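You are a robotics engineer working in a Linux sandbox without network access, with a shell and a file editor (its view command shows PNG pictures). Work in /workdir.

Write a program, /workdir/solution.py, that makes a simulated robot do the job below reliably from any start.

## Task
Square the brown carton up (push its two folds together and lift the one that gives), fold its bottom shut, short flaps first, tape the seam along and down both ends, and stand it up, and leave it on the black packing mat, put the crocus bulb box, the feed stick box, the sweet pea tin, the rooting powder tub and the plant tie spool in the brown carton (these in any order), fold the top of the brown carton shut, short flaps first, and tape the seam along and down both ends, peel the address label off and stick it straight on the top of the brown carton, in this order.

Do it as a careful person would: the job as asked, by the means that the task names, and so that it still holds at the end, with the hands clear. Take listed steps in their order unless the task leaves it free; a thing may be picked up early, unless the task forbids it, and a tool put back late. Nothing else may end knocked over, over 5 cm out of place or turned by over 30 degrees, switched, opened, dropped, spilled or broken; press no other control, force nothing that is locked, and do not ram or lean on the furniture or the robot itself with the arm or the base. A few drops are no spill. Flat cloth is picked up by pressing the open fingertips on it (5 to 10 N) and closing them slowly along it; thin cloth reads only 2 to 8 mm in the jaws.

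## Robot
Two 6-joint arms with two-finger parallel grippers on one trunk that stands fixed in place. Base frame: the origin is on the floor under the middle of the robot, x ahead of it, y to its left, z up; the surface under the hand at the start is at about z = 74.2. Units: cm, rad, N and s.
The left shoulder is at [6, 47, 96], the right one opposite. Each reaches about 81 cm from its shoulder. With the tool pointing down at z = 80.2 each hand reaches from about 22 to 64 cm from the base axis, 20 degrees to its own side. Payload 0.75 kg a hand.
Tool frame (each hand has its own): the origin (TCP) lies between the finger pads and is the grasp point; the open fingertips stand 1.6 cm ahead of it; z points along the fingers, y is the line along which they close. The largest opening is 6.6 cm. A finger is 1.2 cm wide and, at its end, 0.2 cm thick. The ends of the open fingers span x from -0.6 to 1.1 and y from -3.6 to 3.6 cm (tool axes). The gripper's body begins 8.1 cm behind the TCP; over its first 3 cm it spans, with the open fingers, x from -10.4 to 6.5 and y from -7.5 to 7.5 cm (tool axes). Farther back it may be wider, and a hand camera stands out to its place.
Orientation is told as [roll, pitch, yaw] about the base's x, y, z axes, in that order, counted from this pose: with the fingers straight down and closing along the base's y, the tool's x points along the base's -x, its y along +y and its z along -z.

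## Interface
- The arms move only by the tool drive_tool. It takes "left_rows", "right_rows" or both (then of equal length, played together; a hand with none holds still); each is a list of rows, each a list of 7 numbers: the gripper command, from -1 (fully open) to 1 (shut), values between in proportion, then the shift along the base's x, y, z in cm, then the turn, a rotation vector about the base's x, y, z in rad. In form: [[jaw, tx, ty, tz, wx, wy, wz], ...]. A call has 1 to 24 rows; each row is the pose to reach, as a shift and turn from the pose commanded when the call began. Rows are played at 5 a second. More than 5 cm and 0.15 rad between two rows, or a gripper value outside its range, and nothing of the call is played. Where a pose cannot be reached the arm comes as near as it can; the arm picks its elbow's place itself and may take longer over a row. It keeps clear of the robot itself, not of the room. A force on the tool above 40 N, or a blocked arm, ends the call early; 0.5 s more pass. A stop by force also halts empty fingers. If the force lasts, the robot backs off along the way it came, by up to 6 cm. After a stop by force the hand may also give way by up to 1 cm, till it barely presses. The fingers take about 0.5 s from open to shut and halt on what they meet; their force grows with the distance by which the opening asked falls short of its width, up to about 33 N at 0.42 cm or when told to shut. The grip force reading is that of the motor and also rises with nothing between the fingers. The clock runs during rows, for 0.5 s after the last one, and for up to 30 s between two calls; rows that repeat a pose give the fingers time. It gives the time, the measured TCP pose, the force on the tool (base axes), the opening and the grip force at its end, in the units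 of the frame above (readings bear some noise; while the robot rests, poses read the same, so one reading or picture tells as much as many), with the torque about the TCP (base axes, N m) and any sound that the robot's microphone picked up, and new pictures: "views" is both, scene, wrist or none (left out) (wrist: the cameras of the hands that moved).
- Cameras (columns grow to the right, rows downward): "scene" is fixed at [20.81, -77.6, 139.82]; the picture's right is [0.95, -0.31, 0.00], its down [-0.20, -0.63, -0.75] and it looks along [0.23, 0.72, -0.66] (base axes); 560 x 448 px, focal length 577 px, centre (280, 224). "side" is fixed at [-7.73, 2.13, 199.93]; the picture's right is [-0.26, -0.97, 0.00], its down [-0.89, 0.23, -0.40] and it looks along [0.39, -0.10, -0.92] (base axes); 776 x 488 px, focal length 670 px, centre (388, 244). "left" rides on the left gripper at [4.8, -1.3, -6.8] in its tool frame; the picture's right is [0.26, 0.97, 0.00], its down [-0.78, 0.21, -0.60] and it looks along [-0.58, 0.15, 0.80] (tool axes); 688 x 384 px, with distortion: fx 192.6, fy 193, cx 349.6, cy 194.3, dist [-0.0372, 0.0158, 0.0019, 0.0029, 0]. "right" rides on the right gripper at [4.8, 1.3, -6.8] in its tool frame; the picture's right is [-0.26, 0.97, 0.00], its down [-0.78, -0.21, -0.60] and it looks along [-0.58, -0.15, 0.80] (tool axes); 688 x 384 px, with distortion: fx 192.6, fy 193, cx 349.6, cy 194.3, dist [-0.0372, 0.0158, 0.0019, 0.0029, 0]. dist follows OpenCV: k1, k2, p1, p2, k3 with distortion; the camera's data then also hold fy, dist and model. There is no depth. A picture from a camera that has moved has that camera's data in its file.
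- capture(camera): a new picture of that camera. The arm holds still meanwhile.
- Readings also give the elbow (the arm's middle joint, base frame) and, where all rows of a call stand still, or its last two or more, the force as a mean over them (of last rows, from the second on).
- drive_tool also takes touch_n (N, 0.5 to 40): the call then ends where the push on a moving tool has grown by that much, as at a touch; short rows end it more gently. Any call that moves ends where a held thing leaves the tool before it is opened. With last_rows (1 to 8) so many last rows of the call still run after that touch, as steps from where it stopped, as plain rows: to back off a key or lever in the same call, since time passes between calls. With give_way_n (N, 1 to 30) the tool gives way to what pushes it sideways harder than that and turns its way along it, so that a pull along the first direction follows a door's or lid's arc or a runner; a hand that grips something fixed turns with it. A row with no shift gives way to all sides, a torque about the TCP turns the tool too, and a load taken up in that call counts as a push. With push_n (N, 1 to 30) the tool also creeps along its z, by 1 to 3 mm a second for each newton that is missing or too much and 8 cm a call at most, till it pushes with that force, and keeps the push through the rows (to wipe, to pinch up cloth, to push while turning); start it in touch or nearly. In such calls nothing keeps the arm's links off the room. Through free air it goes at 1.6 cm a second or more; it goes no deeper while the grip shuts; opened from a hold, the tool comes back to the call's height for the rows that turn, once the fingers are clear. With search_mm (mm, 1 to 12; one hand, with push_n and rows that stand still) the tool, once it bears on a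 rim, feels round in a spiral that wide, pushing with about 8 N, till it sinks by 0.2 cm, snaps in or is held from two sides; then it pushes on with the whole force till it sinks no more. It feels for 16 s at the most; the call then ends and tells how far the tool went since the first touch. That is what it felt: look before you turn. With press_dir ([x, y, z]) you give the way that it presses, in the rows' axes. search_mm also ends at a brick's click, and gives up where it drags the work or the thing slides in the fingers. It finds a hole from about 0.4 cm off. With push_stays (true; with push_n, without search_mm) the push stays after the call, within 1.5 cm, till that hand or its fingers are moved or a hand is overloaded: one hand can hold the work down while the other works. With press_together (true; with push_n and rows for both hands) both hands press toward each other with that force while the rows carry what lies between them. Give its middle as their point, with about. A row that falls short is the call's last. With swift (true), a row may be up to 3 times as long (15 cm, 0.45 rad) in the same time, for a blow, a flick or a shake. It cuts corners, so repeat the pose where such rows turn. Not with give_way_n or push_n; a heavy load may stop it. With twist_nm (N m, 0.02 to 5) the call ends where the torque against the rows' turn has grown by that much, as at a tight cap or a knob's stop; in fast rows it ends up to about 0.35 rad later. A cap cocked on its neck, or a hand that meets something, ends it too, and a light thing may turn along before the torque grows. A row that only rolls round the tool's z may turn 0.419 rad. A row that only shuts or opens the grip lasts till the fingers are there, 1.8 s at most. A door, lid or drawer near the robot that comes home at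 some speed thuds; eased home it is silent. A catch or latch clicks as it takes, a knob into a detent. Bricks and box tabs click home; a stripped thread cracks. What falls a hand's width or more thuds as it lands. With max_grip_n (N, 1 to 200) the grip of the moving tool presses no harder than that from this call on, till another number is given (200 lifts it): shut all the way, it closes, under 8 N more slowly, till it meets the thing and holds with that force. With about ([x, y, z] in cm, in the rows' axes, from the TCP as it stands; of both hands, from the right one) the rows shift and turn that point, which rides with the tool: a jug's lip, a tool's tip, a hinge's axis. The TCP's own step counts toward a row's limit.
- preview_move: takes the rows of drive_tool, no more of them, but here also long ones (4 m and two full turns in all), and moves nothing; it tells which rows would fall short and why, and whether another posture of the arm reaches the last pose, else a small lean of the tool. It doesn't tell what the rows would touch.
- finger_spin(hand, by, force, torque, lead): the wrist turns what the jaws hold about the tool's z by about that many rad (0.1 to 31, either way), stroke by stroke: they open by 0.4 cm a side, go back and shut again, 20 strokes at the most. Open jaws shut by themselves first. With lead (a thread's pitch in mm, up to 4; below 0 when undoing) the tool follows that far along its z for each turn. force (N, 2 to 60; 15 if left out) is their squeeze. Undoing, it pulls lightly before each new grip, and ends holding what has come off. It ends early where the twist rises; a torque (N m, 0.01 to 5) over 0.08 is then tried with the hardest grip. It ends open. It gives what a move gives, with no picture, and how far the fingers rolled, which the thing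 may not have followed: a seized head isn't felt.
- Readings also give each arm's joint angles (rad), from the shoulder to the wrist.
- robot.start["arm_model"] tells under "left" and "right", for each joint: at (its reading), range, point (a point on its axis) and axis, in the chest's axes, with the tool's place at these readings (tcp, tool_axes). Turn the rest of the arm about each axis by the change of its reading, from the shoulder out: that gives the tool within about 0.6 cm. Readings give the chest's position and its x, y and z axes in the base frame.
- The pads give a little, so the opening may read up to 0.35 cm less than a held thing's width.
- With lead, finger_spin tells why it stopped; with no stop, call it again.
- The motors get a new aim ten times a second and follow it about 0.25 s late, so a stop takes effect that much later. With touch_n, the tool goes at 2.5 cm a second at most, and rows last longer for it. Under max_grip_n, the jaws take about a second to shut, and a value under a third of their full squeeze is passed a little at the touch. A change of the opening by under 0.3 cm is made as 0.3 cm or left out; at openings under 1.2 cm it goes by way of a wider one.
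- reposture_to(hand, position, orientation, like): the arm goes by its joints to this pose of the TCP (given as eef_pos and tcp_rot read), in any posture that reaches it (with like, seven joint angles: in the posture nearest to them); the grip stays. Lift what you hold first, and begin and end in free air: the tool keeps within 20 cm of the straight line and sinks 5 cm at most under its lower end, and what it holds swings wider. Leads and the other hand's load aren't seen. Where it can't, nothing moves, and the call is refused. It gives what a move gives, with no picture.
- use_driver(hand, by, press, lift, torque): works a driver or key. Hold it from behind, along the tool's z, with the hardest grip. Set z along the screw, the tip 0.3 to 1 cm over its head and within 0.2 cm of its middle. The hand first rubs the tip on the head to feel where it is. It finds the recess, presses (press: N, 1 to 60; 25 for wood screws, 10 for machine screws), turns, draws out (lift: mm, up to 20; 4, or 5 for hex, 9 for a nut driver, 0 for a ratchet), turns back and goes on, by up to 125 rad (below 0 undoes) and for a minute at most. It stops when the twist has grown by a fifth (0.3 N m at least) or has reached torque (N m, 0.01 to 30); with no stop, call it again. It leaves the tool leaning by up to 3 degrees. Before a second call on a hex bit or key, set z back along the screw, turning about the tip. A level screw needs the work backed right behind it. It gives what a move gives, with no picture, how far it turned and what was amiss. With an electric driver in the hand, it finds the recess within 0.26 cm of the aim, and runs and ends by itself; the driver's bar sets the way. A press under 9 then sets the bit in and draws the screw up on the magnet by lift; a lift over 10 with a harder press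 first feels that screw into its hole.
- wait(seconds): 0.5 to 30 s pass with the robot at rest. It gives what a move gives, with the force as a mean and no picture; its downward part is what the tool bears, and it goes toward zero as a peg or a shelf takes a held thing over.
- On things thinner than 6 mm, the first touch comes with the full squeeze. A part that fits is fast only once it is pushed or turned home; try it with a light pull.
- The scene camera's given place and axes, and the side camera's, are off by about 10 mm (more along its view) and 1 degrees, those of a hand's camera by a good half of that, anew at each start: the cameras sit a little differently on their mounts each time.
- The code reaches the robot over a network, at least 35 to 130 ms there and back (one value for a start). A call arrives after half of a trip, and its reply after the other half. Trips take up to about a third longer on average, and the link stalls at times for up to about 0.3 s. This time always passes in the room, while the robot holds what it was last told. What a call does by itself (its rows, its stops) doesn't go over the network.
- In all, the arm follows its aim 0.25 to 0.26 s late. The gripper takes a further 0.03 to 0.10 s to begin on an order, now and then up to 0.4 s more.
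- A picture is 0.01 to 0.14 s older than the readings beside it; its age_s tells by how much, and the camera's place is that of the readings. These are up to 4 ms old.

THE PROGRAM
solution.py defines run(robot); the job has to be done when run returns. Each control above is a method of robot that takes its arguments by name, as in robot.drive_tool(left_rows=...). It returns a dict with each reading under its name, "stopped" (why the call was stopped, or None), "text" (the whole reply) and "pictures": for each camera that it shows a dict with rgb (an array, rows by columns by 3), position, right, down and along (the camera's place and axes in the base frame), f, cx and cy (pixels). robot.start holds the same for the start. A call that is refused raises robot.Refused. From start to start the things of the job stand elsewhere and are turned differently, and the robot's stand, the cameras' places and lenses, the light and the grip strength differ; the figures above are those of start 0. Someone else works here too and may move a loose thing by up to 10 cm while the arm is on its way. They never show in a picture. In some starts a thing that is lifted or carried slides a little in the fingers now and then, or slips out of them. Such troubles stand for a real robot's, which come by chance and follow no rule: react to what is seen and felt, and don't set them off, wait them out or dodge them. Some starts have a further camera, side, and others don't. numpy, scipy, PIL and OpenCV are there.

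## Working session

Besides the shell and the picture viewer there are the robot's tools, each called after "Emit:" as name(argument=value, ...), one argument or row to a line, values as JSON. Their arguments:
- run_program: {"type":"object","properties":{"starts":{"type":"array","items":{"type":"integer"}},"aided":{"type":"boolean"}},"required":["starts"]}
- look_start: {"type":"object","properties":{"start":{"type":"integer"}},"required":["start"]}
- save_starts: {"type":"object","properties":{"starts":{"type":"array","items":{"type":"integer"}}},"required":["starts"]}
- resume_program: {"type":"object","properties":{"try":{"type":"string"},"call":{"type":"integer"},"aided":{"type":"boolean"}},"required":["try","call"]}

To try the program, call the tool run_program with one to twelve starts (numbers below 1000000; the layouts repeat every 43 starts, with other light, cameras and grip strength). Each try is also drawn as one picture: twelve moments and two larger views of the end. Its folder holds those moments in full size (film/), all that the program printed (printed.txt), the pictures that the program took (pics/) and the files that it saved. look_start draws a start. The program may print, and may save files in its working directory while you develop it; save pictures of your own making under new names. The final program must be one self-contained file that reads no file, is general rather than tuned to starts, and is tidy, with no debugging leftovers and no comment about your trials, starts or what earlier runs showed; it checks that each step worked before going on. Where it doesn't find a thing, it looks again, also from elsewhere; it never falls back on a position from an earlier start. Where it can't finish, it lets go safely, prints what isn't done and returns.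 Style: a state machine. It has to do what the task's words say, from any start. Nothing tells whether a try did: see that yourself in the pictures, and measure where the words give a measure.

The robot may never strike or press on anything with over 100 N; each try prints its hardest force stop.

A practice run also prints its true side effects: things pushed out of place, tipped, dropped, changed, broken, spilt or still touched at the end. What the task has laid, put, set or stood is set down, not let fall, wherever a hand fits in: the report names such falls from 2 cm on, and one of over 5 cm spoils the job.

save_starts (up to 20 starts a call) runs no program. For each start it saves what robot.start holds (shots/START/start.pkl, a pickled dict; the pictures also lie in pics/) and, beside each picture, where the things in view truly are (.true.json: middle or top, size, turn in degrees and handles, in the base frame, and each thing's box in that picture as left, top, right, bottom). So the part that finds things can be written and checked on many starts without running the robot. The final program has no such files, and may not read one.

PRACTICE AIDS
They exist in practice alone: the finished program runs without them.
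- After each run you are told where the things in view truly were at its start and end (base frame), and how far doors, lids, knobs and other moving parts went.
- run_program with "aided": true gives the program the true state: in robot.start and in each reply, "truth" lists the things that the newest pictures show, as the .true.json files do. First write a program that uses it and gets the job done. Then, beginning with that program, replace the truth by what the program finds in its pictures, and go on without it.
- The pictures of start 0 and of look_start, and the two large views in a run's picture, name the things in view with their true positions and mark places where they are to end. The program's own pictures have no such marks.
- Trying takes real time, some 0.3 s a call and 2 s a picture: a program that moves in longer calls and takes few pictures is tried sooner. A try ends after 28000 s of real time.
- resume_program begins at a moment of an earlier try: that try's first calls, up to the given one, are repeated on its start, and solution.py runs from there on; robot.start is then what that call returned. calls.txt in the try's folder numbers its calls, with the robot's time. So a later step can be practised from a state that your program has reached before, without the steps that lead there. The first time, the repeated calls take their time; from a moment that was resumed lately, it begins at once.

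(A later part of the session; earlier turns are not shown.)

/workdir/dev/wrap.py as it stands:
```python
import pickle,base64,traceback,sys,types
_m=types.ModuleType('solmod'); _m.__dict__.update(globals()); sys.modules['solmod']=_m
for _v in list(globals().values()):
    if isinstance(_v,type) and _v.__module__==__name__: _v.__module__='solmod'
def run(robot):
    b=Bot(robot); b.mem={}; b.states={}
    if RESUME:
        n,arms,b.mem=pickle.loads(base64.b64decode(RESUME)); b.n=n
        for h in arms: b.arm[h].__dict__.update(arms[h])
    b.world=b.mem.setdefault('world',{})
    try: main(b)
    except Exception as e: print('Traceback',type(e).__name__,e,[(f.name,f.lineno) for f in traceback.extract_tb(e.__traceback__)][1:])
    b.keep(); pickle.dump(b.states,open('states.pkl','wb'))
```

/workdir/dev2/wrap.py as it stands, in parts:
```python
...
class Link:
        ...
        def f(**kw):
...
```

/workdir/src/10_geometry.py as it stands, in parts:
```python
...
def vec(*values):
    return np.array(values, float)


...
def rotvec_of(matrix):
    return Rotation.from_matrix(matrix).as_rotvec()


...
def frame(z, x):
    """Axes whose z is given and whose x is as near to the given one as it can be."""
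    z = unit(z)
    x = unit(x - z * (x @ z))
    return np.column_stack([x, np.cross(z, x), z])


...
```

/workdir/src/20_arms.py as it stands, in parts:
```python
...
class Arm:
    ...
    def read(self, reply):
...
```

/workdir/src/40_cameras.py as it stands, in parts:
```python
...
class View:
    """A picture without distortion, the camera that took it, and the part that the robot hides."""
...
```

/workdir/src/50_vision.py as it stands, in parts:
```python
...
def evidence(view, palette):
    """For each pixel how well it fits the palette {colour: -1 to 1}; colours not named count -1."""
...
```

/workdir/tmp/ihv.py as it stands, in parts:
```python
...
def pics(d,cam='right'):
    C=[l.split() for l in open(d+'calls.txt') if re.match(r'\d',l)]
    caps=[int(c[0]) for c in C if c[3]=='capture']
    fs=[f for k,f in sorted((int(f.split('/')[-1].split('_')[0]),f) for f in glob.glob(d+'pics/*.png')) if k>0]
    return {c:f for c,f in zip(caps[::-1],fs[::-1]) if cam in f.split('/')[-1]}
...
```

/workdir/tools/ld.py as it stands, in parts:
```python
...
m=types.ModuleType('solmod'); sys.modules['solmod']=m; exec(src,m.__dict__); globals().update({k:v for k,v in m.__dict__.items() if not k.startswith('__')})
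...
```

```bash
cd /workdir && cat tmp/ihv.py; ls runs/178_start64/pics | head -50 | tr '\n' ' '; sed -n 1,199p src/60_things.py
```

```text
import sys,glob,cv2,numpy as np,re
def pics(d,cam='right'):
    C=[l.split() for l in open(d+'calls.txt') if re.match(r'\d',l)]
    caps=[int(c[0]) for c in C if c[3]=='capture']
    fs=[f for k,f in sorted((int(f.split('/')[-1].split('_')[0]),f) for f in glob.glob(d+'pics/*.png')) if k>0]
    return {c:f for c,f in zip(caps[::-1],fs[::-1]) if cam in f.split('/')[-1]}
if __name__=='__main__':
    ims=[]
    for a in sys.argv[1:]:
        run,c=a.split(':'); m=pics(glob.glob('runs/%s_*/'%run)[0]); im=cv2.imread(m[int(c)])[:,20:520].copy()
        for x in range(0,500,50): cv2.line(im,(x,0),(x,384),(0,255,0),1) if x%100==0 else 0
        for y in range(0,384,100): cv2.line(im,(0,y),(500,y),(0,255,0),1)
        cv2.putText(im,a,(380,20),0,0.7,(255,0,0),2); ims.append(im)
    cv2.imwrite('tmp/a.png',np.vstack([np.hstack(ims[i:i+3]) for i in range(0,len(ims),3)]))
638_side.json 638_side.png 648_scene.json 648_scene.png 649_right.json 649_right.png 650_left.json 650_left.png 651_side.json 651_side.png 655_right.json 655_right.png 663_right.json 663_right.png 667_right.json 667_right.png 679_scene.json 679_scene.png 681_scene.json 681_scene.png 683_scene.json 683_scene.png 685_scene.json 685_scene.png 687_scene.json 687_scene.png 689_scene.json 689_scene.png 692_scene.json 692_scene.png 694_scene.json 694_scene.png 696_scene.json 696_scene.png 700_scene.json 700_scene.png 704_scene.json 704_scene.png 712_scene.json 712_scene.png 714_scene.json 714_scene.png 717_scene.json 717_scene.png 720_scene.json 720_scene.png 723_left.json 723_left.png # ---------------------------------------------------------------------------- the things

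CARD = dict(card=1, tape=1, yellow=0)


class Thing:
    """A thing made of parts (palette, faces in its own axes), and the pose (x, y, yaw) it was last seen at."""

    slack = (8,)                        # degrees of doubt in its angles for each cm in its place

    def __init__(self, name, size, parts, period=180.0, middle=(0, 0), least=0.4):
        self.name, self.size, self.period, self.middle, self.least = name, vec(*size), period, vec(*middle, 0), least
        self.palettes, self.faces = zip(*parts)
        self.pose, self.base, self.least_area = None, TABLE_Z, 0.4 * size[0] * size[1]
        if not period:
            self.slack = (0,)

    @property
    def axes(self):
        return about(Z, self.pose[2])

    @property
    def place(self):
        return vec(*self.pose[:3], self.base)

    @property
    def flat(self):
        return self.size[2] < 2

    @property
    def centre(self):
        return vec(*self.pose[:2], self.base + self.size[2] / 2) + self.axes @ self.middle

    def shapes(self, poses):
        return [posed(faces + self.base * Z, poses) for faces in self.faces]

    def solid(self):
        return Solid(self.centre, self.size, self.axes, round=not self.period)

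    def refine(self, views, guess, spread, judge=min, **options):
        """The pose near the guess that fits best, and how well: above 1 if it is the thing.

        `judge` picks the part that counts; on the carton that is the last, which has the thing's own colour.
        """
        pose, contrasts, areas = fit(views, self.palettes, self.shapes, guess, spread * vec(1, 1, *self.slack), **options)
        marks = contrasts / self.least
        return pose, min(marks[-1] if self.base > MAT_Z else judge(marks), areas.max() / self.least_area)

    def track(self, views, guess=None, spread=1.0, **options):
        """Look for the thing near a guess, by default where it was; True if it is seen there."""
        pose, quality = self.refine(views, self.pose if guess is None else guess, spread, **options)
        if quality > 1:
            self.take(pose)
        return quality > 1

    def take(self, pose):
        self.pose = pose

    def find(self, views, box, taken=()):
        """Look for the thing anywhere in the box (x0, x1, y0, y1), except on the taken solids."""
        if self.faces[0] is None:
            guesses = [self.pose + np.pad(way, (0, len(self.pose) - 2)) for way in product((-7, 0, 7), repeat=2)]
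            best = max((self.refine(views, guess, 2, rounds=8) for guess in guesses), key=lambda result: result[1])
            return self.track(views, best[0])
        heights = [self.base + faces[..., 2].max() for faces in self.faces]
        best = (None, 0.0)
        for place in likely_places(views, self.palettes, heights, min(self.size[:2]), box, taken, 3):
            for yaw in np.arange(0, self.period or 1, 60):
                trial = self.refine(views, (*(place - about(Z, yaw)[:2] @ self.middle), yaw), 2, rounds=8)
                best = max(best, trial, key=lambda result: result[1])
            if best[1] > 1.3:
                break
        return best[1] > 0.5 and self.track(views, (*best[0][:2], wrap(best[0][2], self.period or 1)), 0.6)


def printed_box(name, colour, size):
    faces = block((-size[0] / 2, size[0] / 2), (-size[1] / 2, size[1] / 2), (0, size[2]))
    return Thing(name, size, [({colour: 1, 'pale': 1, 'dark': 0}, faces), ({colour: 1}, faces)], least=0.18)


def goods():
    """What goes into the carton, in the order of packing."""
    return [printed_box('feed stick box', 'yellow', (10, 4.5, 2.4)),
            printed_box('crocus bulb box', 'purple', (9, 5.5, 4)),
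            printed_box('sweet pea tin', 'blue', (7.5, 5, 2.2)),
            Thing('rooting powder tub', (4.4, 4.4, 4), [(dict(red=1), drum(2.2, (3.2, 4)))], period=0),
            Thing('plant tie spool', (4.5, 4.5, 4), [(dict(card=1), drum(2.25, (3.7, 4))),
                                                     (dict(twine=1), drum(2.0, (0.3, 3.7)))], period=0, least=(0.25, 0.08))]


class TapeGun(Thing):
    """The gun as it lies on its side. Its origin is the roller and its handle points along -x."""

    HUB = vec(-10.3, 6.35, 0)

    def __init__(self):
        red = np.concatenate([block((-29.2, -16.3), (2.55, 4.55), (1.5, 4.45)), drum(3.6, (5.3, 5.5), 12) + self.HUB])
        super().__init__('tape gun', (31, 5.6, 5.6), [(dict(red=1), red)], period=360, middle=(-14, 2), least=0.5)
        self.least_area = 35

    def solid(self):
        hub = vec(*self.pose[:2], self.centre[2]) + self.axes @ self.HUB
        return Solids([super().solid(), Solid(hub, (11.2, 11.2, 5.6), round=True)])


def packing_mat():
    mat = Thing('mat', (30, 44, 0.2), [(dict(dark=1, card=0.3), block((-15, 15), (-22, 22), (0, 0.2))[5:])], least=0.2)
    mat.slack = (0.5,)
    return mat


def address_label():
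    faces = block((-5.7, 5.7), (-3.8, 3.8), (0, 7.5))[5:]
    return Thing('label', (11.4, 7.6, 7.5), [(dict(pale=1, dark=-0.6), faces)])


def flat_carton():
    """Its x runs from the bottom flaps to the top flaps; its two folds lie at the ends of y."""
    faces = np.concatenate([block((-12.55, 12.55), (-18.2, 18.2), (0.2, 1.1)), block((-5, 5), (-18.6, 18.6), (0.2, 1.1))])
    return Thing('carton', (25, 37, 1.3), [(CARD, faces)], least=0.5)


class Tube(Thing):
    """The carton on its front wall. Its pose is that wall's, and the angle at which the end walls rise."""

    slack = (3, 6)

    def __init__(self, pose):
        super().__init__('carton', (25, 30, 16), [(CARD, None)], least=0.55)
        self.pose = pose

    def shapes(self, poses):
        rise = 15.35 * (np.outer(sin(poses[:, 3]), Z) - np.outer(cos(poses[:, 3]), Y))
        ring = np.stack([0 * rise + 11.2 * Y, 0 * rise - 11.2 * Y, rise - 11.2 * Y, rise + 11.2 * Y], 1) + (MAT_Z + 0.2) * Z
        ahead = np.roll(ring, 1, 1)
        return [posed(np.stack([ring - 12.55 * X, ring + 12.55 * X, ahead + 12.55 * X, ahead - 12.55 * X], 2), poses)]

    @property
    def back_wall(self):
        return vec(*self.pose[:2], MAT_Z + 0.2) + self.axes @ (15.35 * vec(0, -cos(self.pose[3]), sin(self.pose[3])))

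    def solid(self):
        return Solid(at_height((self.back_wall[:2] + self.pose[:2]) / 2, 82), (25, 23 + 15 * abs(cos(self.pose[3])), 16), self.axes)


HALF_LENGTH, HALF_WIDTH, FLAP = 11.35, 7.85, 7.5
UPRIGHT_RIM, UPTURNED_RIM = 84.6, 91.8


class Carton(Thing):
    """The carton as it stands. Its pose also has its skew and how far its four upper flaps lean in.

    Its own axes are e along the seam, n across it, and z; the flaps are those at +e, -e, +n and -n.
    """

    def __init__(self, rim, pose):
        super().__init__('carton', (2 * HALF_LENGTH, 2 * HALF_WIDTH, rim - TABLE_Z), [(CARD, None)], least=0.5)
        self.rim, self.pose, self.flaps_seen = rim, vec(*pose), None

    def take(self, pose):
        """Outlines tell the flaps' angles only roughly, so these are kept apart."""
        self.pose[:4], self.flaps_seen = pose[:4], pose[4:]

    @property
    def e(self):
        return azimuth(self.pose[2])

    @property
    def n(self):
        return azimuth(self.pose[2] + 90)

    @property
    def flaps(self):
        return self.pose[4:]

    @property
    def slack(self):
        return (3, 3, *np.where(self.flaps == 90, 0, 10))

    def at(self, s=0.0, n=0.0, up=0.0):
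        """A point told from the middle of the rim."""
        return vec(*self.pose[:2], self.rim + up) + s * self.e + n * self.n

    def shapes(self, poses):
        body = block((-HALF_LENGTH, HALF_LENGTH), (-HALF_WIDTH, HALF_WIDTH), (MAT_Z + 0.1, self.rim))
        faces = list(np.repeat(body[:4 if self.rim == UPTURNED_RIM else 5, None], len(poses), 1))
        for angle, out, far, half, up in zip(poses[:, 4:].T, (X, -X, Y, -Y), (11.25, 11.25, 7.75, 7.75),
                                             (7.15, 7.15, 10.65, 10.65), (0, 0, 0.35, 0.35)):
            ends = out * far + (self.rim + up) * Z + np.outer([1, -1, -1, 1], np.cross(Z, out)) * half
            faces.append(ends + (np.outer(cos(angle), Z) - np.outer(sin(angle), out))[:, None] * vec(0, 0, FLAP, FLAP)[:, None])
        faces = np.stack(faces, 1)
        faces[..., 0] += faces[..., 1] * sin(poses[:, 3, None, None])
        return [posed(faces, poses)]

    def solid(self):
        flaps = [Solid(face.mean(0), (norm(face[1] - face[0]), 1.5, FLAP), frame(face[2] - face[1], face[1] - face[0]))
                 for face in self.shapes(self.pose[None])[0][0, -4:]]
        return Solids([super().solid()] + flaps)
```

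```bash
cd /workdir && cat src/50_vision.py
```

```text
# ---------------------------------------------------------------------------- vision

COLOURS = {
    'table': [(123, 137, 110), (150, 166, 135), (100, 112, 92), (72, 84, 66), (168, 174, 148)],
    'twine': [(78, 117, 69), (50, 76, 40), (94, 145, 85), (130, 195, 115)],
    'dark': [(90, 94, 98), (60, 60, 62), (28, 28, 28), (138, 144, 152), (115, 114, 114), (70, 76, 90)],
    'pale': [(238, 242, 240), (212, 226, 238), (192, 190, 180), (160, 158, 150), (222, 220, 208)],
    'card': [(239, 209, 162), (207, 179, 139), (243, 236, 190), (220, 208, 171), (175, 142, 105),
             (140, 112, 80), (105, 83, 60), (205, 165, 118), (72, 56, 40), (255, 254, 210), (255, 254, 230)],
    'tape': [(205, 146, 65), (229, 168, 88), (164, 112, 50), (238, 187, 108), (120, 80, 34)],
    'yellow': [(130, 115, 48), (179, 159, 62), (235, 222, 105), (235, 234, 152), (210, 195, 85)],
    'red': [(200, 78, 71), (235, 95, 84), (220, 114, 110), (229, 143, 142), (150, 60, 52), (255, 160, 155),
            (255, 190, 185), (255, 212, 208)],
    'purple': [(143, 116, 185), (162, 126, 214), (99, 78, 133), (74, 56, 100), (197, 176, 226)],
    'blue': [(93, 134, 206), (59, 88, 141), (141, 174, 224), (50, 75, 118)],
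}
LEVELS = 48


def colour_table():
    """For each of LEVELS^3 colours, how likely it is each of the named ones."""
    def lab(rgb):
        return cv2.cvtColor(np.float32(rgb)[None] / 255, cv2.COLOR_RGB2Lab)[0] * np.float32([0.5, 1, 1])
    steps = (np.arange(LEVELS) + 0.5) * 256 / LEVELS
    grid = lab(np.stack(np.meshgrid(steps, steps, steps, indexing='ij'), -1).reshape(-1, 3))
    distances = np.array([np.linalg.norm(grid[:, None] - lab(samples), axis=2).min(1) for samples in COLOURS.values()])
    odds = np.exp((distances.min(0) - distances) / 1.5)
    return dict(zip(COLOURS, odds / odds.sum(0)))


LIKELY = colour_table()


def colour_cast(views):
    """Gains that give the table, the greenest large thing in one camera's views, its usual hue."""
    grid = np.stack(np.meshgrid(np.arange(28, 60.0), np.arange(-50, 45.0), [TABLE_Z]), -1).reshape(-1, 3)
    colours = np.vstack([view.sample(cv2.blur(view.rgb, (5, 5)), grid)[0] for view in views]) + 1.0
    colours = colours[(colours[:, 1] > 70) & (colours[:, 1] < 190)]
    if len(colours) < 50:
        return np.ones(3)
    green = np.log(colours) @ [-0.5, 1, -0.5]
    gains = COLOURS['table'][0] / np.median(colours[green > np.quantile(green, 0.6)], 0)
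    return gains / gains[1]


def evidence(view, palette):
    """For each pixel how well it fits the palette {colour: -1 to 1}; colours not named count -1."""
    if view.colours is None:
        rgb = cv2.GaussianBlur(view.rgb, (0, 0), 0.7)
        levels = np.minimum(rgb * np.where(np.maximum(rgb, rgb[..., 1:2]) < 250, view.gains, 1) * (LEVELS / 256), LEVELS - 1)
        view.colours = levels.astype(int) @ [LEVELS ** 2, LEVELS, 1]
    return sum(LIKELY[name] * palette.get(name, -1) for name in COLOURS)[view.colours]


class Silhouettes:
    """Sums one view's evidence over outlines, for many candidate poses at a time, in square cm."""

    def __init__(self, view, palette, on_bench):
        self.view = view
        rays = view.own_rays(np.stack(np.meshgrid(*map(np.arange, view.size[::-1])), -1))
        world = rays @ view.axes.T
        before_wall = world[..., 0] * (view.place[2] - TABLE_Z) < -world[..., 2] * (BACK_WALL - view.place[0])
        weight = rays[..., 2] ** 3 / view.matrix[0, 0] ** 2 * (view.open & before_wall if on_bench else view.inside)
        self.sums = [np.pad(np.cumsum(image, 1), ((0, 0), (1, 1))) for image in (weight * evidence(view, palette), weight)]

    def __call__(self, faces, rows_wanted, layers=1):
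        """faces: candidates x faces x 4 corners x 3. Gives the evidence and, if asked, the area in view."""
        height, width = self.view.size
        corners = self.view.homogeneous(faces)
        top, bottom = 0, height
        if corners[..., 2].min() > 0.5:
            v = corners[..., 1] / corners[..., 2]
            top, bottom = int(np.clip(v.min(), 0, height)), int(np.clip(v.max() + 1, 0, height))
        stride = max(1, (bottom - top) // rows_wanted)
        rows = np.arange(top + stride // 2, bottom, stride)
        lines = np.cross(corners, np.roll(corners, -1, 2))
        lines *= np.sign((lines[:, :, :1] * corners[:, :, 2:3]).sum(-1, keepdims=True))
        a, b, c = np.moveaxis(lines, (3, 2), (0, 1))[:, :, :, None]
        a = np.where(np.abs(a) < 1e-6, 1e-6, a)
        cuts = np.float32(-b / a) * np.float32(rows)[:, None] + np.float32(0.5 - c / a)
        starts = np.where(a > 0, cuts, 0).max(0).clip(0, width)
        ends = np.sort(np.where(a < 0, cuts, width).min(0).clip(starts, width))
        starts = np.sort(starts)
        starts[..., 1:] = np.maximum(starts[..., 1:], ends[..., :-1])
        limits = np.stack([ends, starts])
        index = limits.astype(int)
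        share, index = limits - index, index + rows[:, None] * (width + 2)
        scale = stride * ((faces.mean((1, 2)) - self.view.place) ** 2).sum(1)
        totals = [(sums.take(index) * (1 - share) + sums.take(index + 1) * share).sum((2, 3)) for sums in self.sums[:layers]]
        return np.array([(total[0] - total[1]) * scale for total in totals])


BACK_WALL = 82.0


def fit(views, palettes, shapes, guess, spread, on_bench=True, rounds=16):
    """Fit a model's outlines to the views by the cross-entropy method.

    shapes(candidates) gives the faces of each part of the model; palettes has the parts' colours.
    Returns the best candidate, by how much each part then stands out (0 to 1), and its area in view.
    """
    parts = [[Silhouettes(view, palette, on_bench) for view in views] for palette in palettes]
    guess, spread, rng = vec(*guess), vec(*spread), np.random.default_rng(0)
    count = 16 + 8 * len(guess)
    weights = np.log(count // 4 + 0.5) - np.log(np.arange(count // 4) + 1)
    weights /= weights.sum()
    mean, scatter = np.zeros(len(guess)), np.eye(len(guess))
    for turn in range(rounds):
        noise = rng.normal(size=(count * (3 if turn == 0 else 1) // 2, len(guess))) @ np.linalg.cholesky(scatter).T
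        tries = mean + np.vstack([noise, -noise])
        scores = sum(judge(faces, 30 + 8 * turn)[0] for judges, faces in zip(parts, shapes(guess + tries * spread))
                     for judge in judges) - 0.15 * (tries ** 2).sum(1)
        steps = tries[np.argsort(-scores)[:len(weights)]] - mean
        mean, scatter = mean + weights @ steps, 0.3 * scatter + 0.7 * (steps.T * weights) @ steps
    best = guess + mean * spread
    contrasts, areas = [], []
    for judges, faces in zip(parts, shapes(best[None])):
        grown = np.concatenate([faces + 1.2 * azimuth(angle) for angle in range(0, 360, 60)], 1)
        inner, outer = (sum(judge(outline, 200, 2)[:, 0] for judge in judges) for outline in (faces, grown))
        contrasts.append((inner[0] / (inner[1] + 1) - (outer[0] - inner[0]) / (outer[1] - inner[1] + 1)) / 2)
        areas.append(inner[1])
    return best, np.array(contrasts), np.array(areas)


def likely_places(views, palettes, heights, size, box, taken, count):
    """The free places in box (x0, x1, y0, y1) round which, seen from above, most of the colours show."""
    xs, ys = np.arange(box[0], box[1], 0.5), np.arange(box[2], box[3], 0.5)
    score = 0
    for palette, z in zip(palettes, heights):
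        grid = np.stack(np.meshgrid(xs, ys, [z], indexing='ij'), -1).reshape(-1, 3)
        total, seen = np.zeros(len(grid)), np.full(len(grid), 0.5)
        for view in views:
            values, visible = view.sample(evidence(view, {max(palette, key=palette.get): 1}), grid)
            total[visible] += values + 1
            seen[visible] += 1
        for solid in taken:
            total[solid.distance(grid * [1, 1, 0] + (TABLE_Z + 0.6) * Z) < 0.5] = 0
        score = score + np.log(cv2.GaussianBlur((total / seen).reshape(len(xs), -1), (0, 0), size / 1.5) + 0.02)
    places = []
    for _ in range(count):
        i, j = np.unravel_index(score.argmax(), score.shape)
        places.append(vec(xs[i], ys[j]))
        score[np.hypot(xs[:, None] - xs[i], ys - ys[j]) < size] = -np.inf
    return places


def block(x, y, z):
    """The six faces of a box with the given ranges."""
    ring = ((0, 0), (0, 1), (1, 1), (1, 0))
    return np.array([[(x[k], y[i], z[j]) for i, j in ring] for k in (0, 1)]
                    + [[(x[i], y[k], z[j]) for i, j in ring] for k in (0, 1)]
                    + [[(x[i], y[j], z[k]) for i, j in ring] for k in (0, 1)], float)


def drum(radius, z, sides=8):
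    """Faces that cover an upright cylinder with the range z."""
    rim = np.array([azimuth(360 * k / sides) for k in range(sides)]) * radius * (1 + 1.6 / sides ** 2)
    half = sides // 2
    return np.array([rim[[k, k + 1, -k - 2, -k - 1]] + height * Z for k in range(half - 1) for height in z]
                    + [rim[[k, k + half, k + half, k]] + np.outer(np.repeat(z, 2), Z) for k in range(half)])


def posed(faces, poses):
    """Faces (one set, or one for each pose) turned and shifted by poses (x, y, yaw, ...)."""
    x, y, yaw = (poses[:, k, None, None] for k in range(3))
    u, v, w = np.moveaxis(faces, -1, 0)
    return np.stack([x + cos(yaw) * u - sin(yaw) * v, y + sin(yaw) * u + cos(yaw) * v, w + 0 * x], -1)
```

```bash
cd /workdir && python3 - <<'E'
import cv2,numpy as np,glob
a=cv2.imread('runs/178_start64/pics/667_right.png'); b=cv2.imread('runs/178_start64/pics/692_scene.png')
fs=sorted(glob.glob('runs/191_start57/pics/*right.png')); print([f.split('/')[-1] for f in fs][:20])
c=cv2.imread(fs[8]); d=cv2.imread(sorted(glob.glob('runs/191_start57/pics/*scene.png'))[6])
im=np.vstack([np.hstack([a,cv2.resize(b,(480,384))]),np.hstack([c,cv2.resize(d,(480,384))])]); cv2.imwrite('tmp/a.png',im)
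E
```

```text
['202_right.png', '208_right.png', '221_right.png', '224_right.png', '235_right.png', '238_right.png', '241_right.png', '244_right.png', '247_right.png', '250_right.png', '254_right.png', '257_right.png', '260_right.png', '263_right.png', '266_right.png', '271_right.png', '277_right.png', '286_right.png', '289_right.png', '293_right.png']
```

View /workdir/tmp/a.png

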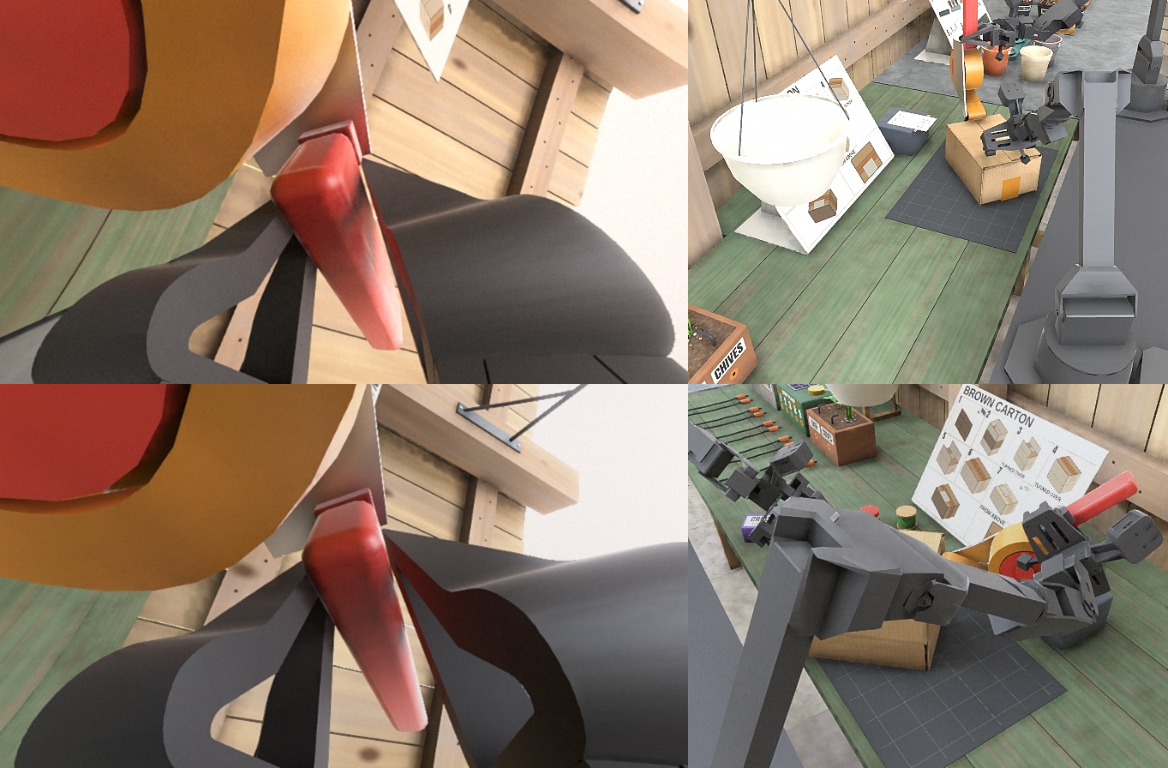

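```bash
cd /workdir && sed -n 1,125p src/40_cameras.py; cat tools/ld.py; sed -n 120,150p dev2/wrap.py; cat runs/191_start57/pics/247_right.json
```

```text
# ---------------------------------------------------------------------------- cameras

TABLE_Z, MAT_Z = 74.0, 74.2
STAND = Solid((0, 0, 76), (41, 120, 12))
FINGER_HULL = np.array([[x, y, z] for xs, ys, z in (((-.75, .75), (-.1, .4), 1.75), ((-4.5, 2.9), (-.1, 4), -8.1))
                        for x in xs for y in ys])


class View:
    """A picture without distortion, the camera that took it, and the part that the robot hides."""

    def __init__(self, name, picture, arms):
        self.name = name
        self.matrix = np.array([[picture['f'], 0, picture['cx'] - 0.5],
                                [0, picture.get('fy', picture['f']), picture['cy'] - 0.5], [0, 0, 1]])
        distortion = np.array(picture.get('dist', np.zeros(5)), float)
        self.rgb = cv2.undistort(np.ascontiguousarray(picture['rgb']), self.matrix, distortion)
        self.size = self.rgb.shape[:2]
        self.inside = cv2.undistort(np.full(self.size, 255, np.uint8), self.matrix, distortion) == 255
        self.arms = {arm.side: (arm.true, arm.q, arm.width) for arm in arms}
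        self.place = self.axes = self.open = self.gains = self.colours = None

    def homogeneous(self, points):
        return (points - self.place) @ (self.axes @ self.matrix.T)

    def pixels(self, points):
        h = self.homogeneous(points)
        return h[..., :2] / np.maximum(h[..., 2:], 1e-3)

    def own_rays(self, pixels):
        rays = np.concatenate([pixels, np.ones(pixels.shape[:-1] + (1,))], -1) @ np.linalg.inv(self.matrix).T
        return rays / np.linalg.norm(rays, axis=-1, keepdims=True)

    def on_level(self, pixels, z):
        """Where the pixels' rays meet the height z; far away if they don't."""
        rays = self.own_rays(pixels) @ self.axes.T
        return self.place + rays * ((z - self.place[2]) / np.minimum(rays[..., 2:], -1e-3))

    def sample(self, image, points):
        """The image's values at those of the points that are in open view, and which these are."""
        u, v = self.pixels(points).round().astype(int).T
        seen = (u >= 0) & (v >= 0) & (u < self.size[1]) & (v < self.size[0]) & (self.homogeneous(points)[:, 2] > 1)
        seen[seen] = self.open[v[seen], u[seen]]
        return image[v[seen], u[seen]], seen

    def cover(self, mask, corners):
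        """Set the mask where the convex hull of the corners shows."""
        shares = np.linspace(0, 1, 12)[:, None, None, None]
        points = (corners[:, None] * shares + corners * (1 - shares)).reshape(-1, 3)
        points = points[self.homogeneous(points)[:, 2] > 0.4]
        if len(points):
            cv2.fillConvexPoly(mask, cv2.convexHull(self.pixels(points).round().astype(np.int32)), 1)

    def mask_robot(self):
        hidden = np.zeros(self.size, np.uint8)
        self.cover(hidden, STAND.corners())
        for side, (linkage, q, width) in self.arms.items():
            p, tool, _, (shoulder, _, elbow, wrist, _, _) = linkage.chain(q)
            for way in (1, -1):
                self.cover(hidden, p + ((FINGER_HULL + Y * width / 2) * [1, way, 1]) @ tool.T)
            if side != self.name:
                for x, y, z in (((-4, 4), 7.8, (-8, -12)), ((-10.8, 7), 3.8, (-7.5, -14)), ((3, 7), 3.8, (-6, -9))):
                    self.cover(hidden, p + np.array([[a, b, c] for a in x for b in (-y, y) for c in z]) @ tool.T)
                cube = np.vstack([np.eye(3), -np.eye(3), CUBE * 1.15])
                for a, b, radius in ((p - 15 * tool[:, 2], wrist, 4.6), (wrist, elbow, 5.2), (elbow, shoulder, 7)):
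                    self.cover(hidden, np.vstack([a + radius * cube, b + radius * cube]))
        self.open = self.inside & (cv2.dilate(hidden, np.ones((5, 5))) == 0)


class Eyes:
    """Takes pictures and knows where the cameras truly are."""

    def __init__(self, robot):
        self.robot = robot
        self.mounts = {}                # a hand's camera in tool axes, a fixed one in the base frame
        for name, picture in robot.link.start['pictures'].items():
            place = vec(*picture['position'])
            axes = frame(picture['along'], vec(*picture['right']))
            for arm in robot.arms:
                if arm.side == name:
                    place, axes = (place - arm.p) @ arm.tool, arm.tool.T @ axes
            self.mounts[name] = (place, axes)
        self.gains = {}                 # against each camera's colour cast

    def look(self, *names):
        views = [View(name, self.robot.call('capture', camera=name)['pictures'][name], self.robot.arms)
                 for name in names]
        return self.prepare(views)

    def prepare(self, views):
        for view in views:
            self.put(view)
            view.mask_robot()
            view.gains = self.gains.get(view.name)
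        return views

    def put(self, view):
        """Place the view's camera. Returns how it shifts and turns with its mount, joints and shoulder."""
        view.place, view.axes = place, axes = self.mounts[view.name]
        if view.name not in SIGN:
            return np.eye(6)
        linkage, q, _ = view.arms[view.name]
        p, tool = linkage.forward(q)
        view.place, view.axes = p + tool @ place, tool @ axes
        by_shoulder = np.eye(6)
        by_shoulder[:3, 3:] = np.cross(np.eye(3), view.place - linkage.shoulder).T
        return np.hstack([np.kron(np.eye(2), tool), linkage.jacobian(q, place), by_shoulder])

    def calibrate(self, views):
        """Adjust the arms' geometry and the camera mounts till the views agree on their common features.

        Returns for each camera how many of its features then agree.
        """
        view_of, point_of, rays = feature_tracks(views)
        spread = {name: np.repeat([0.5, 0.008, 0.04, 0.04, 0.4, 0.01] if name in SIGN else [1.2, 0.02], 3)
                  for name in self.mounts}
        ends = np.cumsum([len(values) for values in spread.values()])
        span = {name: slice(end - len(spread[name]), end) for name, end in zip(spread, ends)}
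        prior = 1 / np.concatenate(list(spread.values())) ** 2
        total, points = np.zeros(len(prior)), None
        for turn in range(24):
            links = np.zeros((len(views), 6, len(prior)))
            for link, view in zip(links, views):
                link[:, span[view.name]] = self.put(view)
            places = np.array([view.place for view in views])[view_of]
import sys,glob,pickle,zlib,base64,types
src=''.join(open(f).read() for f in sorted(glob.glob('/workdir/src/*.py')))
m=types.ModuleType('solmod'); sys.modules['solmod']=m; exec(src,m.__dict__); globals().update({k:v for k,v in m.__dict__.items() if not k.startswith('__')})
np.set_printoptions(suppress=True,linewidth=200,precision=1)
def jobs(run,state):
    for r in sorted(glob.glob('/workdir/runs/%s*'%run)):
        S=pickle.load(open(r+'/states.pkl','rb'))
        for n,v in S.items():
            if v[0]==state: yield r.split('/')[-1],n,pickle.loads(zlib.decompress(base64.b64decode(v[2])))[2]
    else: JOB=Job(LINK)
    try:
        while True:
            states[LINK.n]=(STATE,key_of(dict(LINK.last,clock=LINK.clock)),base64.b64encode(zlib.compress(pickle.dumps((LINK.n,STATE,JOB)))).decode())
            if STATE=='done' or (STATE==STOP and len(states)>1) or len(states)>COUNT: break
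            print('== #%d t%.0f r%.0f'%(LINK.n,LINK.clock,time.time()-t0),STATE)
            STATE=globals()[STATE](JOB) if STATE.startswith('x_') else JOB.step(STATE) if hasattr(JOB,'step') else getattr(JOB,STATE)()
    except Exception as e: print('Traceback',type(e).__name__,e,[(f.name,f.lineno) for f in traceback.extract_tb(e.__traceback__)][1:])
    print('end #%d t%.0f real %.0f'%(LINK.n,LINK.clock,time.time()-t0)); pickle.dump(states,open('states.pkl','wb')); pickle.dump((t0,time.time(),TIMES),open('times.pkl','wb'))
    sys.stdout.close(); sys.stdout=stdout
    print(time.strftime('%H:%M:%S',time.gmtime(t0)),*[l[:150] for l in open('log.txt') if not l.startswith(('#','==','  #'))],sep=' ',end='')
{"position": [53.25, -31.59, 99.04], "right": [-0.2982, 0.2622, 0.9177], "down": [0.142, -0.9387, 0.3143], "along": [0.9438, 0.224, 0.2428], "f": 192.6, "cx": 349.6, "cy": 194.3, "fy": 193.0, "dist": [-0.0372, 0.0158, 0.0019, 0.0029, 0], "model": "radial", "age_s": 0.028}
```

```bash
cd /workdir && sed -n 1,100p src/20_arms.py
```

```text
# ---------------------------------------------------------------------------- arm control

STIFFNESS = vec(86, 265, 227, 70, 75, 15)                   # of the joints, N m / rad
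FRICTION = {'left': vec(.0051, .0098, .0083, .0025, .0022, .006),       # by which they trail, rad
            'right': vec(.0062, .0062, .0098, .0025, .0022, .003)}
SAG = {'left': vec(.007, .002, .009, .001), 'right': vec(.0005, -.0005, .006, .0027)}
SOFTNESS = vec(1, 1, 1, 3.3, 3, 3)
ROW_SHIFT, ROW_TURN = 4.9, 0.147

Goal = namedtuple('Goal', 'place tool opening point', defaults=(FULL_WIDTH, TIP))


class Arm:
    """One arm: where it truly is, where it should be, and the command that brings it there.

    The arm is built a little differently from what the robot is told, sags, and trails by friction.
    All poses here are true ones; only `aim`, the pose last commanded, is in the robot's own terms.
    """

    def __init__(self, side, reply):
        self.side = side
        self.told, self.true = Linkage(side), Linkage(side)
        self.bias = np.zeros(6)         # what is left of the trailing, learned in free air
        self.drift = np.zeros(6)        # the way each joint last went, -1 to 1
        self.point = TIP                # of the tool: places and forces are told for it
        self.empty_hand()
        self.read(reply)
        self.opening = self.width
        self.restart()

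    def empty_hand(self):
        self.load, self.carried = (0.0, ZERO), np.zeros((0, 4))

    def read(self, reply):
        def reading(name):
            return np.array(reply[self.side + '_' + name], float)
        tool = Rotation.from_euler('xyz', reading('tcp_rot')).as_matrix() @ DOWN
        coarse = np.delete(reading('joint angles'), 2)
        fine = self.told.inverse(reading('eef_pos'), tool, coarse)
        self.q = fine if fine is not None and norm(fine - coarse) < 0.05 else coarse
        self.p, self.tool = self.true.forward(self.q)
        self.width, self.grip = float(reading('gripper_width')), float(reading('gripper_force'))
        self.push = norm(reading('contact_force'))

    def restart(self, aim=None):
        """Go on from where the arm stands, under a command that may be only roughly known."""
        self.aim, self.unsure = aim or self.told.forward(self.q), aim is None
        self.goal, self.goal_q, self.force = (self.p, self.tool), self.q.copy(), ZERO
        self.drift = np.zeros(6)

    def correct(self, change):
        """Take in a change of the joints' offsets and of the shoulder's place and axes."""
        true = self.true
        true.offset, true.shoulder = true.offset + change[:6], true.shoulder + change[6:9]
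        true.axes = rotation(change[9:]) @ true.axes
        (self.p, self.tool), self.goal = true.forward(self.q), true.forward(self.goal_q)

    def learn(self):
        """Put down to the model whatever the arm, resting in free air, is off its goal."""
        error = self.q - self.goal_q
        if self.unsure:
            self.aim = self.told.forward(self.told.inverse(*self.aim, self.q) + error)
        else:
            self.bias = self.bias + error
        self.goal_q, self.unsure = self.q.copy(), False

    @property
    def bend(self):
        return np.sign(self.goal_q[4])

    @property
    def at(self):
        return self.p + self.tool @ self.point

    @property
    def wanted(self):
        return self.goal[0] + self.goal[1] @ self.point

    def posture(self, p, tool, bend=None):
        q = self.true.posture(p, tool, bend or self.bend, spare=0.012)
        if q is None:
            raise Unreachable('the %s arm cannot reach %s' % (self.side, p.round()))
        return q

    def sag(self, q):
        p, tool, axes, places = self.true.chain(q)
        masses = np.array([places[2], places[3], places[3] + 10 * tool[:, 2],
                           places[3] + 10 * tool[:, 0], p + tool @ self.load[1]])
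        levers = (np.cross(masses[:, None] - places, -Z) * axes).sum(2) / 30
        levers[0, 2:] = levers[1, 3:] = 0
        return SOFTNESS * (np.r_[SAG[self.side], self.load[0]] @ levers)

    def softness(self, way):
        """How far the tool's point yields that way to one newton."""
        return ((way @ self.true.jacobian(self.goal_q, self.point)[:3]) ** 2 / STIFFNESS).sum() / 100

    def line(self, *stops, step=3.0, opening=None):
        """Rows (opening, TCP, axes, force) that lead the tool's point straight through the stops.

        A stop is (place, axes, force); what is None or left out stays as it was.
```

```bash
cd /workdir && cat > tmp/ih_data.py <<'E'
exec(open('tools/ld.py').read())
import json
sys.path.insert(0,'tmp'); from ihv import pics
D=[]
for run in sys.argv[1:]:
    d=glob.glob('runs/%s_*/'%run)[0]; m=pics(d)
    S=pickle.load(open(d+'states.pkl','rb')); job=pickle.loads(zlib.decompress(base64.b64decode(list(S.values())[0][2])))[2]
    k=0
    for l in open(d+'gun.txt'):
        n,g,c,p,tool,pose,rim=eval(l)
        if n not in m: continue
        pic=json.load(open(m[n][:-3]+'json')); pic['rgb']=cv2.imread(m[n])[:,:,::-1]
        v=View('right',pic,[]); v.place,v.axes=job.eyes.mounts['right']; v.gains=job.eyes.gains['right']
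        D.append((run,n,v,g,np.array(p),np.array(tool))); k+=1
    print(run,k,job.eyes.mounts['right'][0].round(2),np.degrees(rotvec_of(job.eyes.mounts['right'][1]@frame(vec(-.58,-.15,.8),vec(-.26,.97,0)).T)),job.eyes.gains['right'].round(2).tolist())
pickle.dump(D,open('tmp/ih.pkl','wb'))
E
python3 tmp/ih_data.py 179 182 183 184 185 186 191 192 193 194; grep -l right runs/16*/pics/* 2>/dev/null | head -3; ls runs/16[0-9]*/pics | grep -c right
```

```text
179 0 [ 4.3  0.7 -6.2] [0.4 0.2 0. ] [0.9, 1.0, 1.03]
182 0 [ 4.3  0.7 -6.2] [0.4 0.2 0. ] [0.9, 1.0, 1.03]
183 15 [ 4.3  0.7 -6.2] [0.4 0.2 0. ] [0.9, 1.0, 1.03]
184 29 [ 4.3  0.7 -6.2] [0.4 0.2 0. ] [0.9, 1.0, 1.03]
185 16 [ 4.7  1.6 -6.4] [0.4 0.8 0.1] [0.9, 1.0, 1.08]
186 12 [ 4.5  1.4 -5.6] [ 0.   0.1 -0.1] [0.9, 1.0, 1.04]
191 77 [ 4.3  0.7 -6.2] [0.4 0.2 0. ] [0.9, 1.0, 1.03]
192 31 [ 4.7  1.6 -6.4] [0.4 0.8 0.1] [0.9, 1.0, 1.08]
193 15 [ 4.3  0.7 -6.2] [0.4 0.2 0. ] [0.9, 1.0, 1.03]
194 10 [ 4.7  1.6 -6.4] [0.4 0.8 0.1] [0.9, 1.0, 1.08]
runs/160_start48/pics/188_left.json
runs/160_start48/pics/199_scene.json
runs/160_start48/pics/200_right.json
120
```

```bash
cd /workdir && python3 - <<'E'
exec(open('tools/ld.py').read())
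D=pickle.load(open('tmp/ih.pkl','rb'))
ims=[]
for i in (0,50,64,140):
    run,n,v,g,p,tool=D[i]
    e=evidence(v,dict(red=1)); ims.append(np.hstack([v.rgb[:,:480,::-1],np.repeat(((e[:,:480]+1)*127).astype(np.uint8)[...,None],3,2)]))
cv2.imwrite('tmp/a.png',cv2.resize(np.vstack([np.hstack(ims[:2]),np.hstack(ims[2:])]),None,fx=0.8,fy=0.8))
E
```

```text
(no output)
```

View /workdir/tmp/a.png

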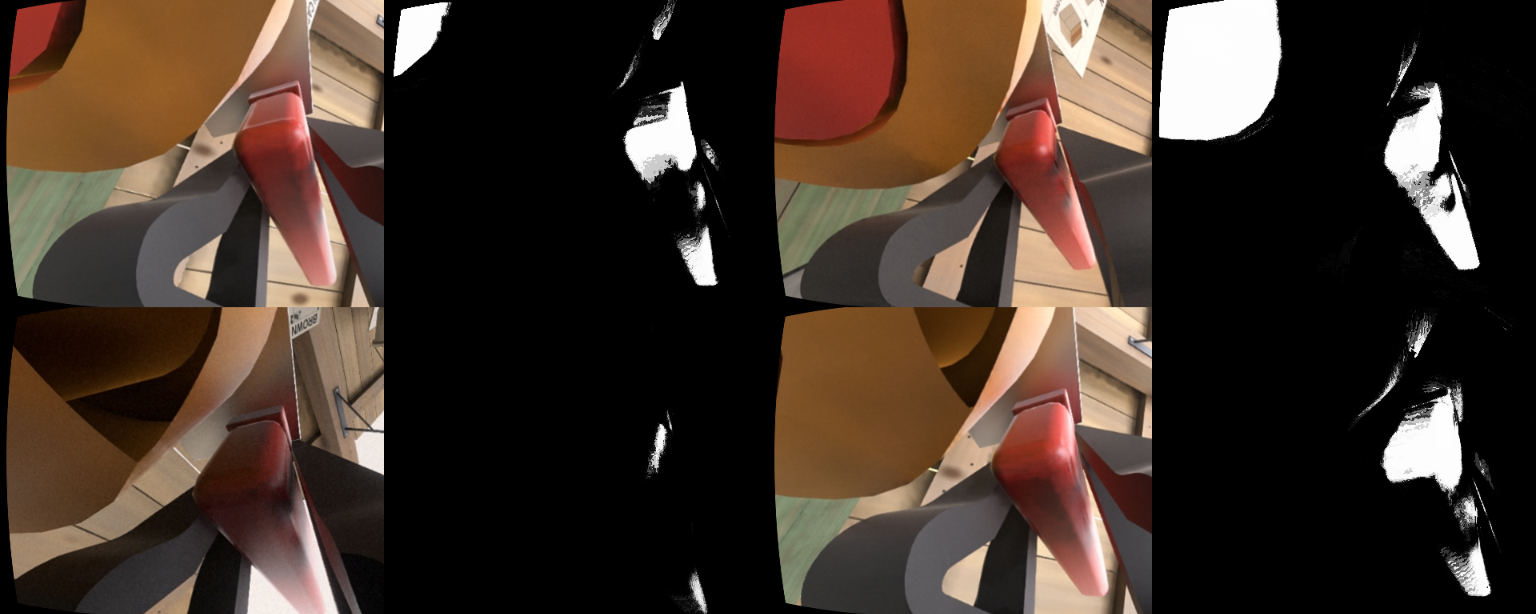

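```bash
cd /workdir && cat > tmp/ih1.py <<'E'
exec(open('tools/ld.py').read())
D=pickle.load(open('tmp/ih.pkl','rb'))
def hue(v):
    r,g,b=np.moveaxis(cv2.GaussianBlur(v.rgb,(0,0),1.0)*v.gains,2,0)
    return np.clip(((r-g)-1.6*np.abs(g-b))/(r+30)*12-0.7,-1,1)
ims=[]
for i in (0,50,64,140,100,190):
    run,n,v,g,p,tool=D[i]
    e=hue(v); ims.append(np.hstack([v.rgb[:,180:450,::-1],np.repeat(((e[:,180:450]+1)*127).astype(np.uint8)[...,None],3,2)]))
cv2.imwrite('tmp/a.png',np.vstack([np.hstack(ims[:3]),np.hstack(ims[3:])]))
E
python3 tmp/ih1.py
```

```text
(no output)
```

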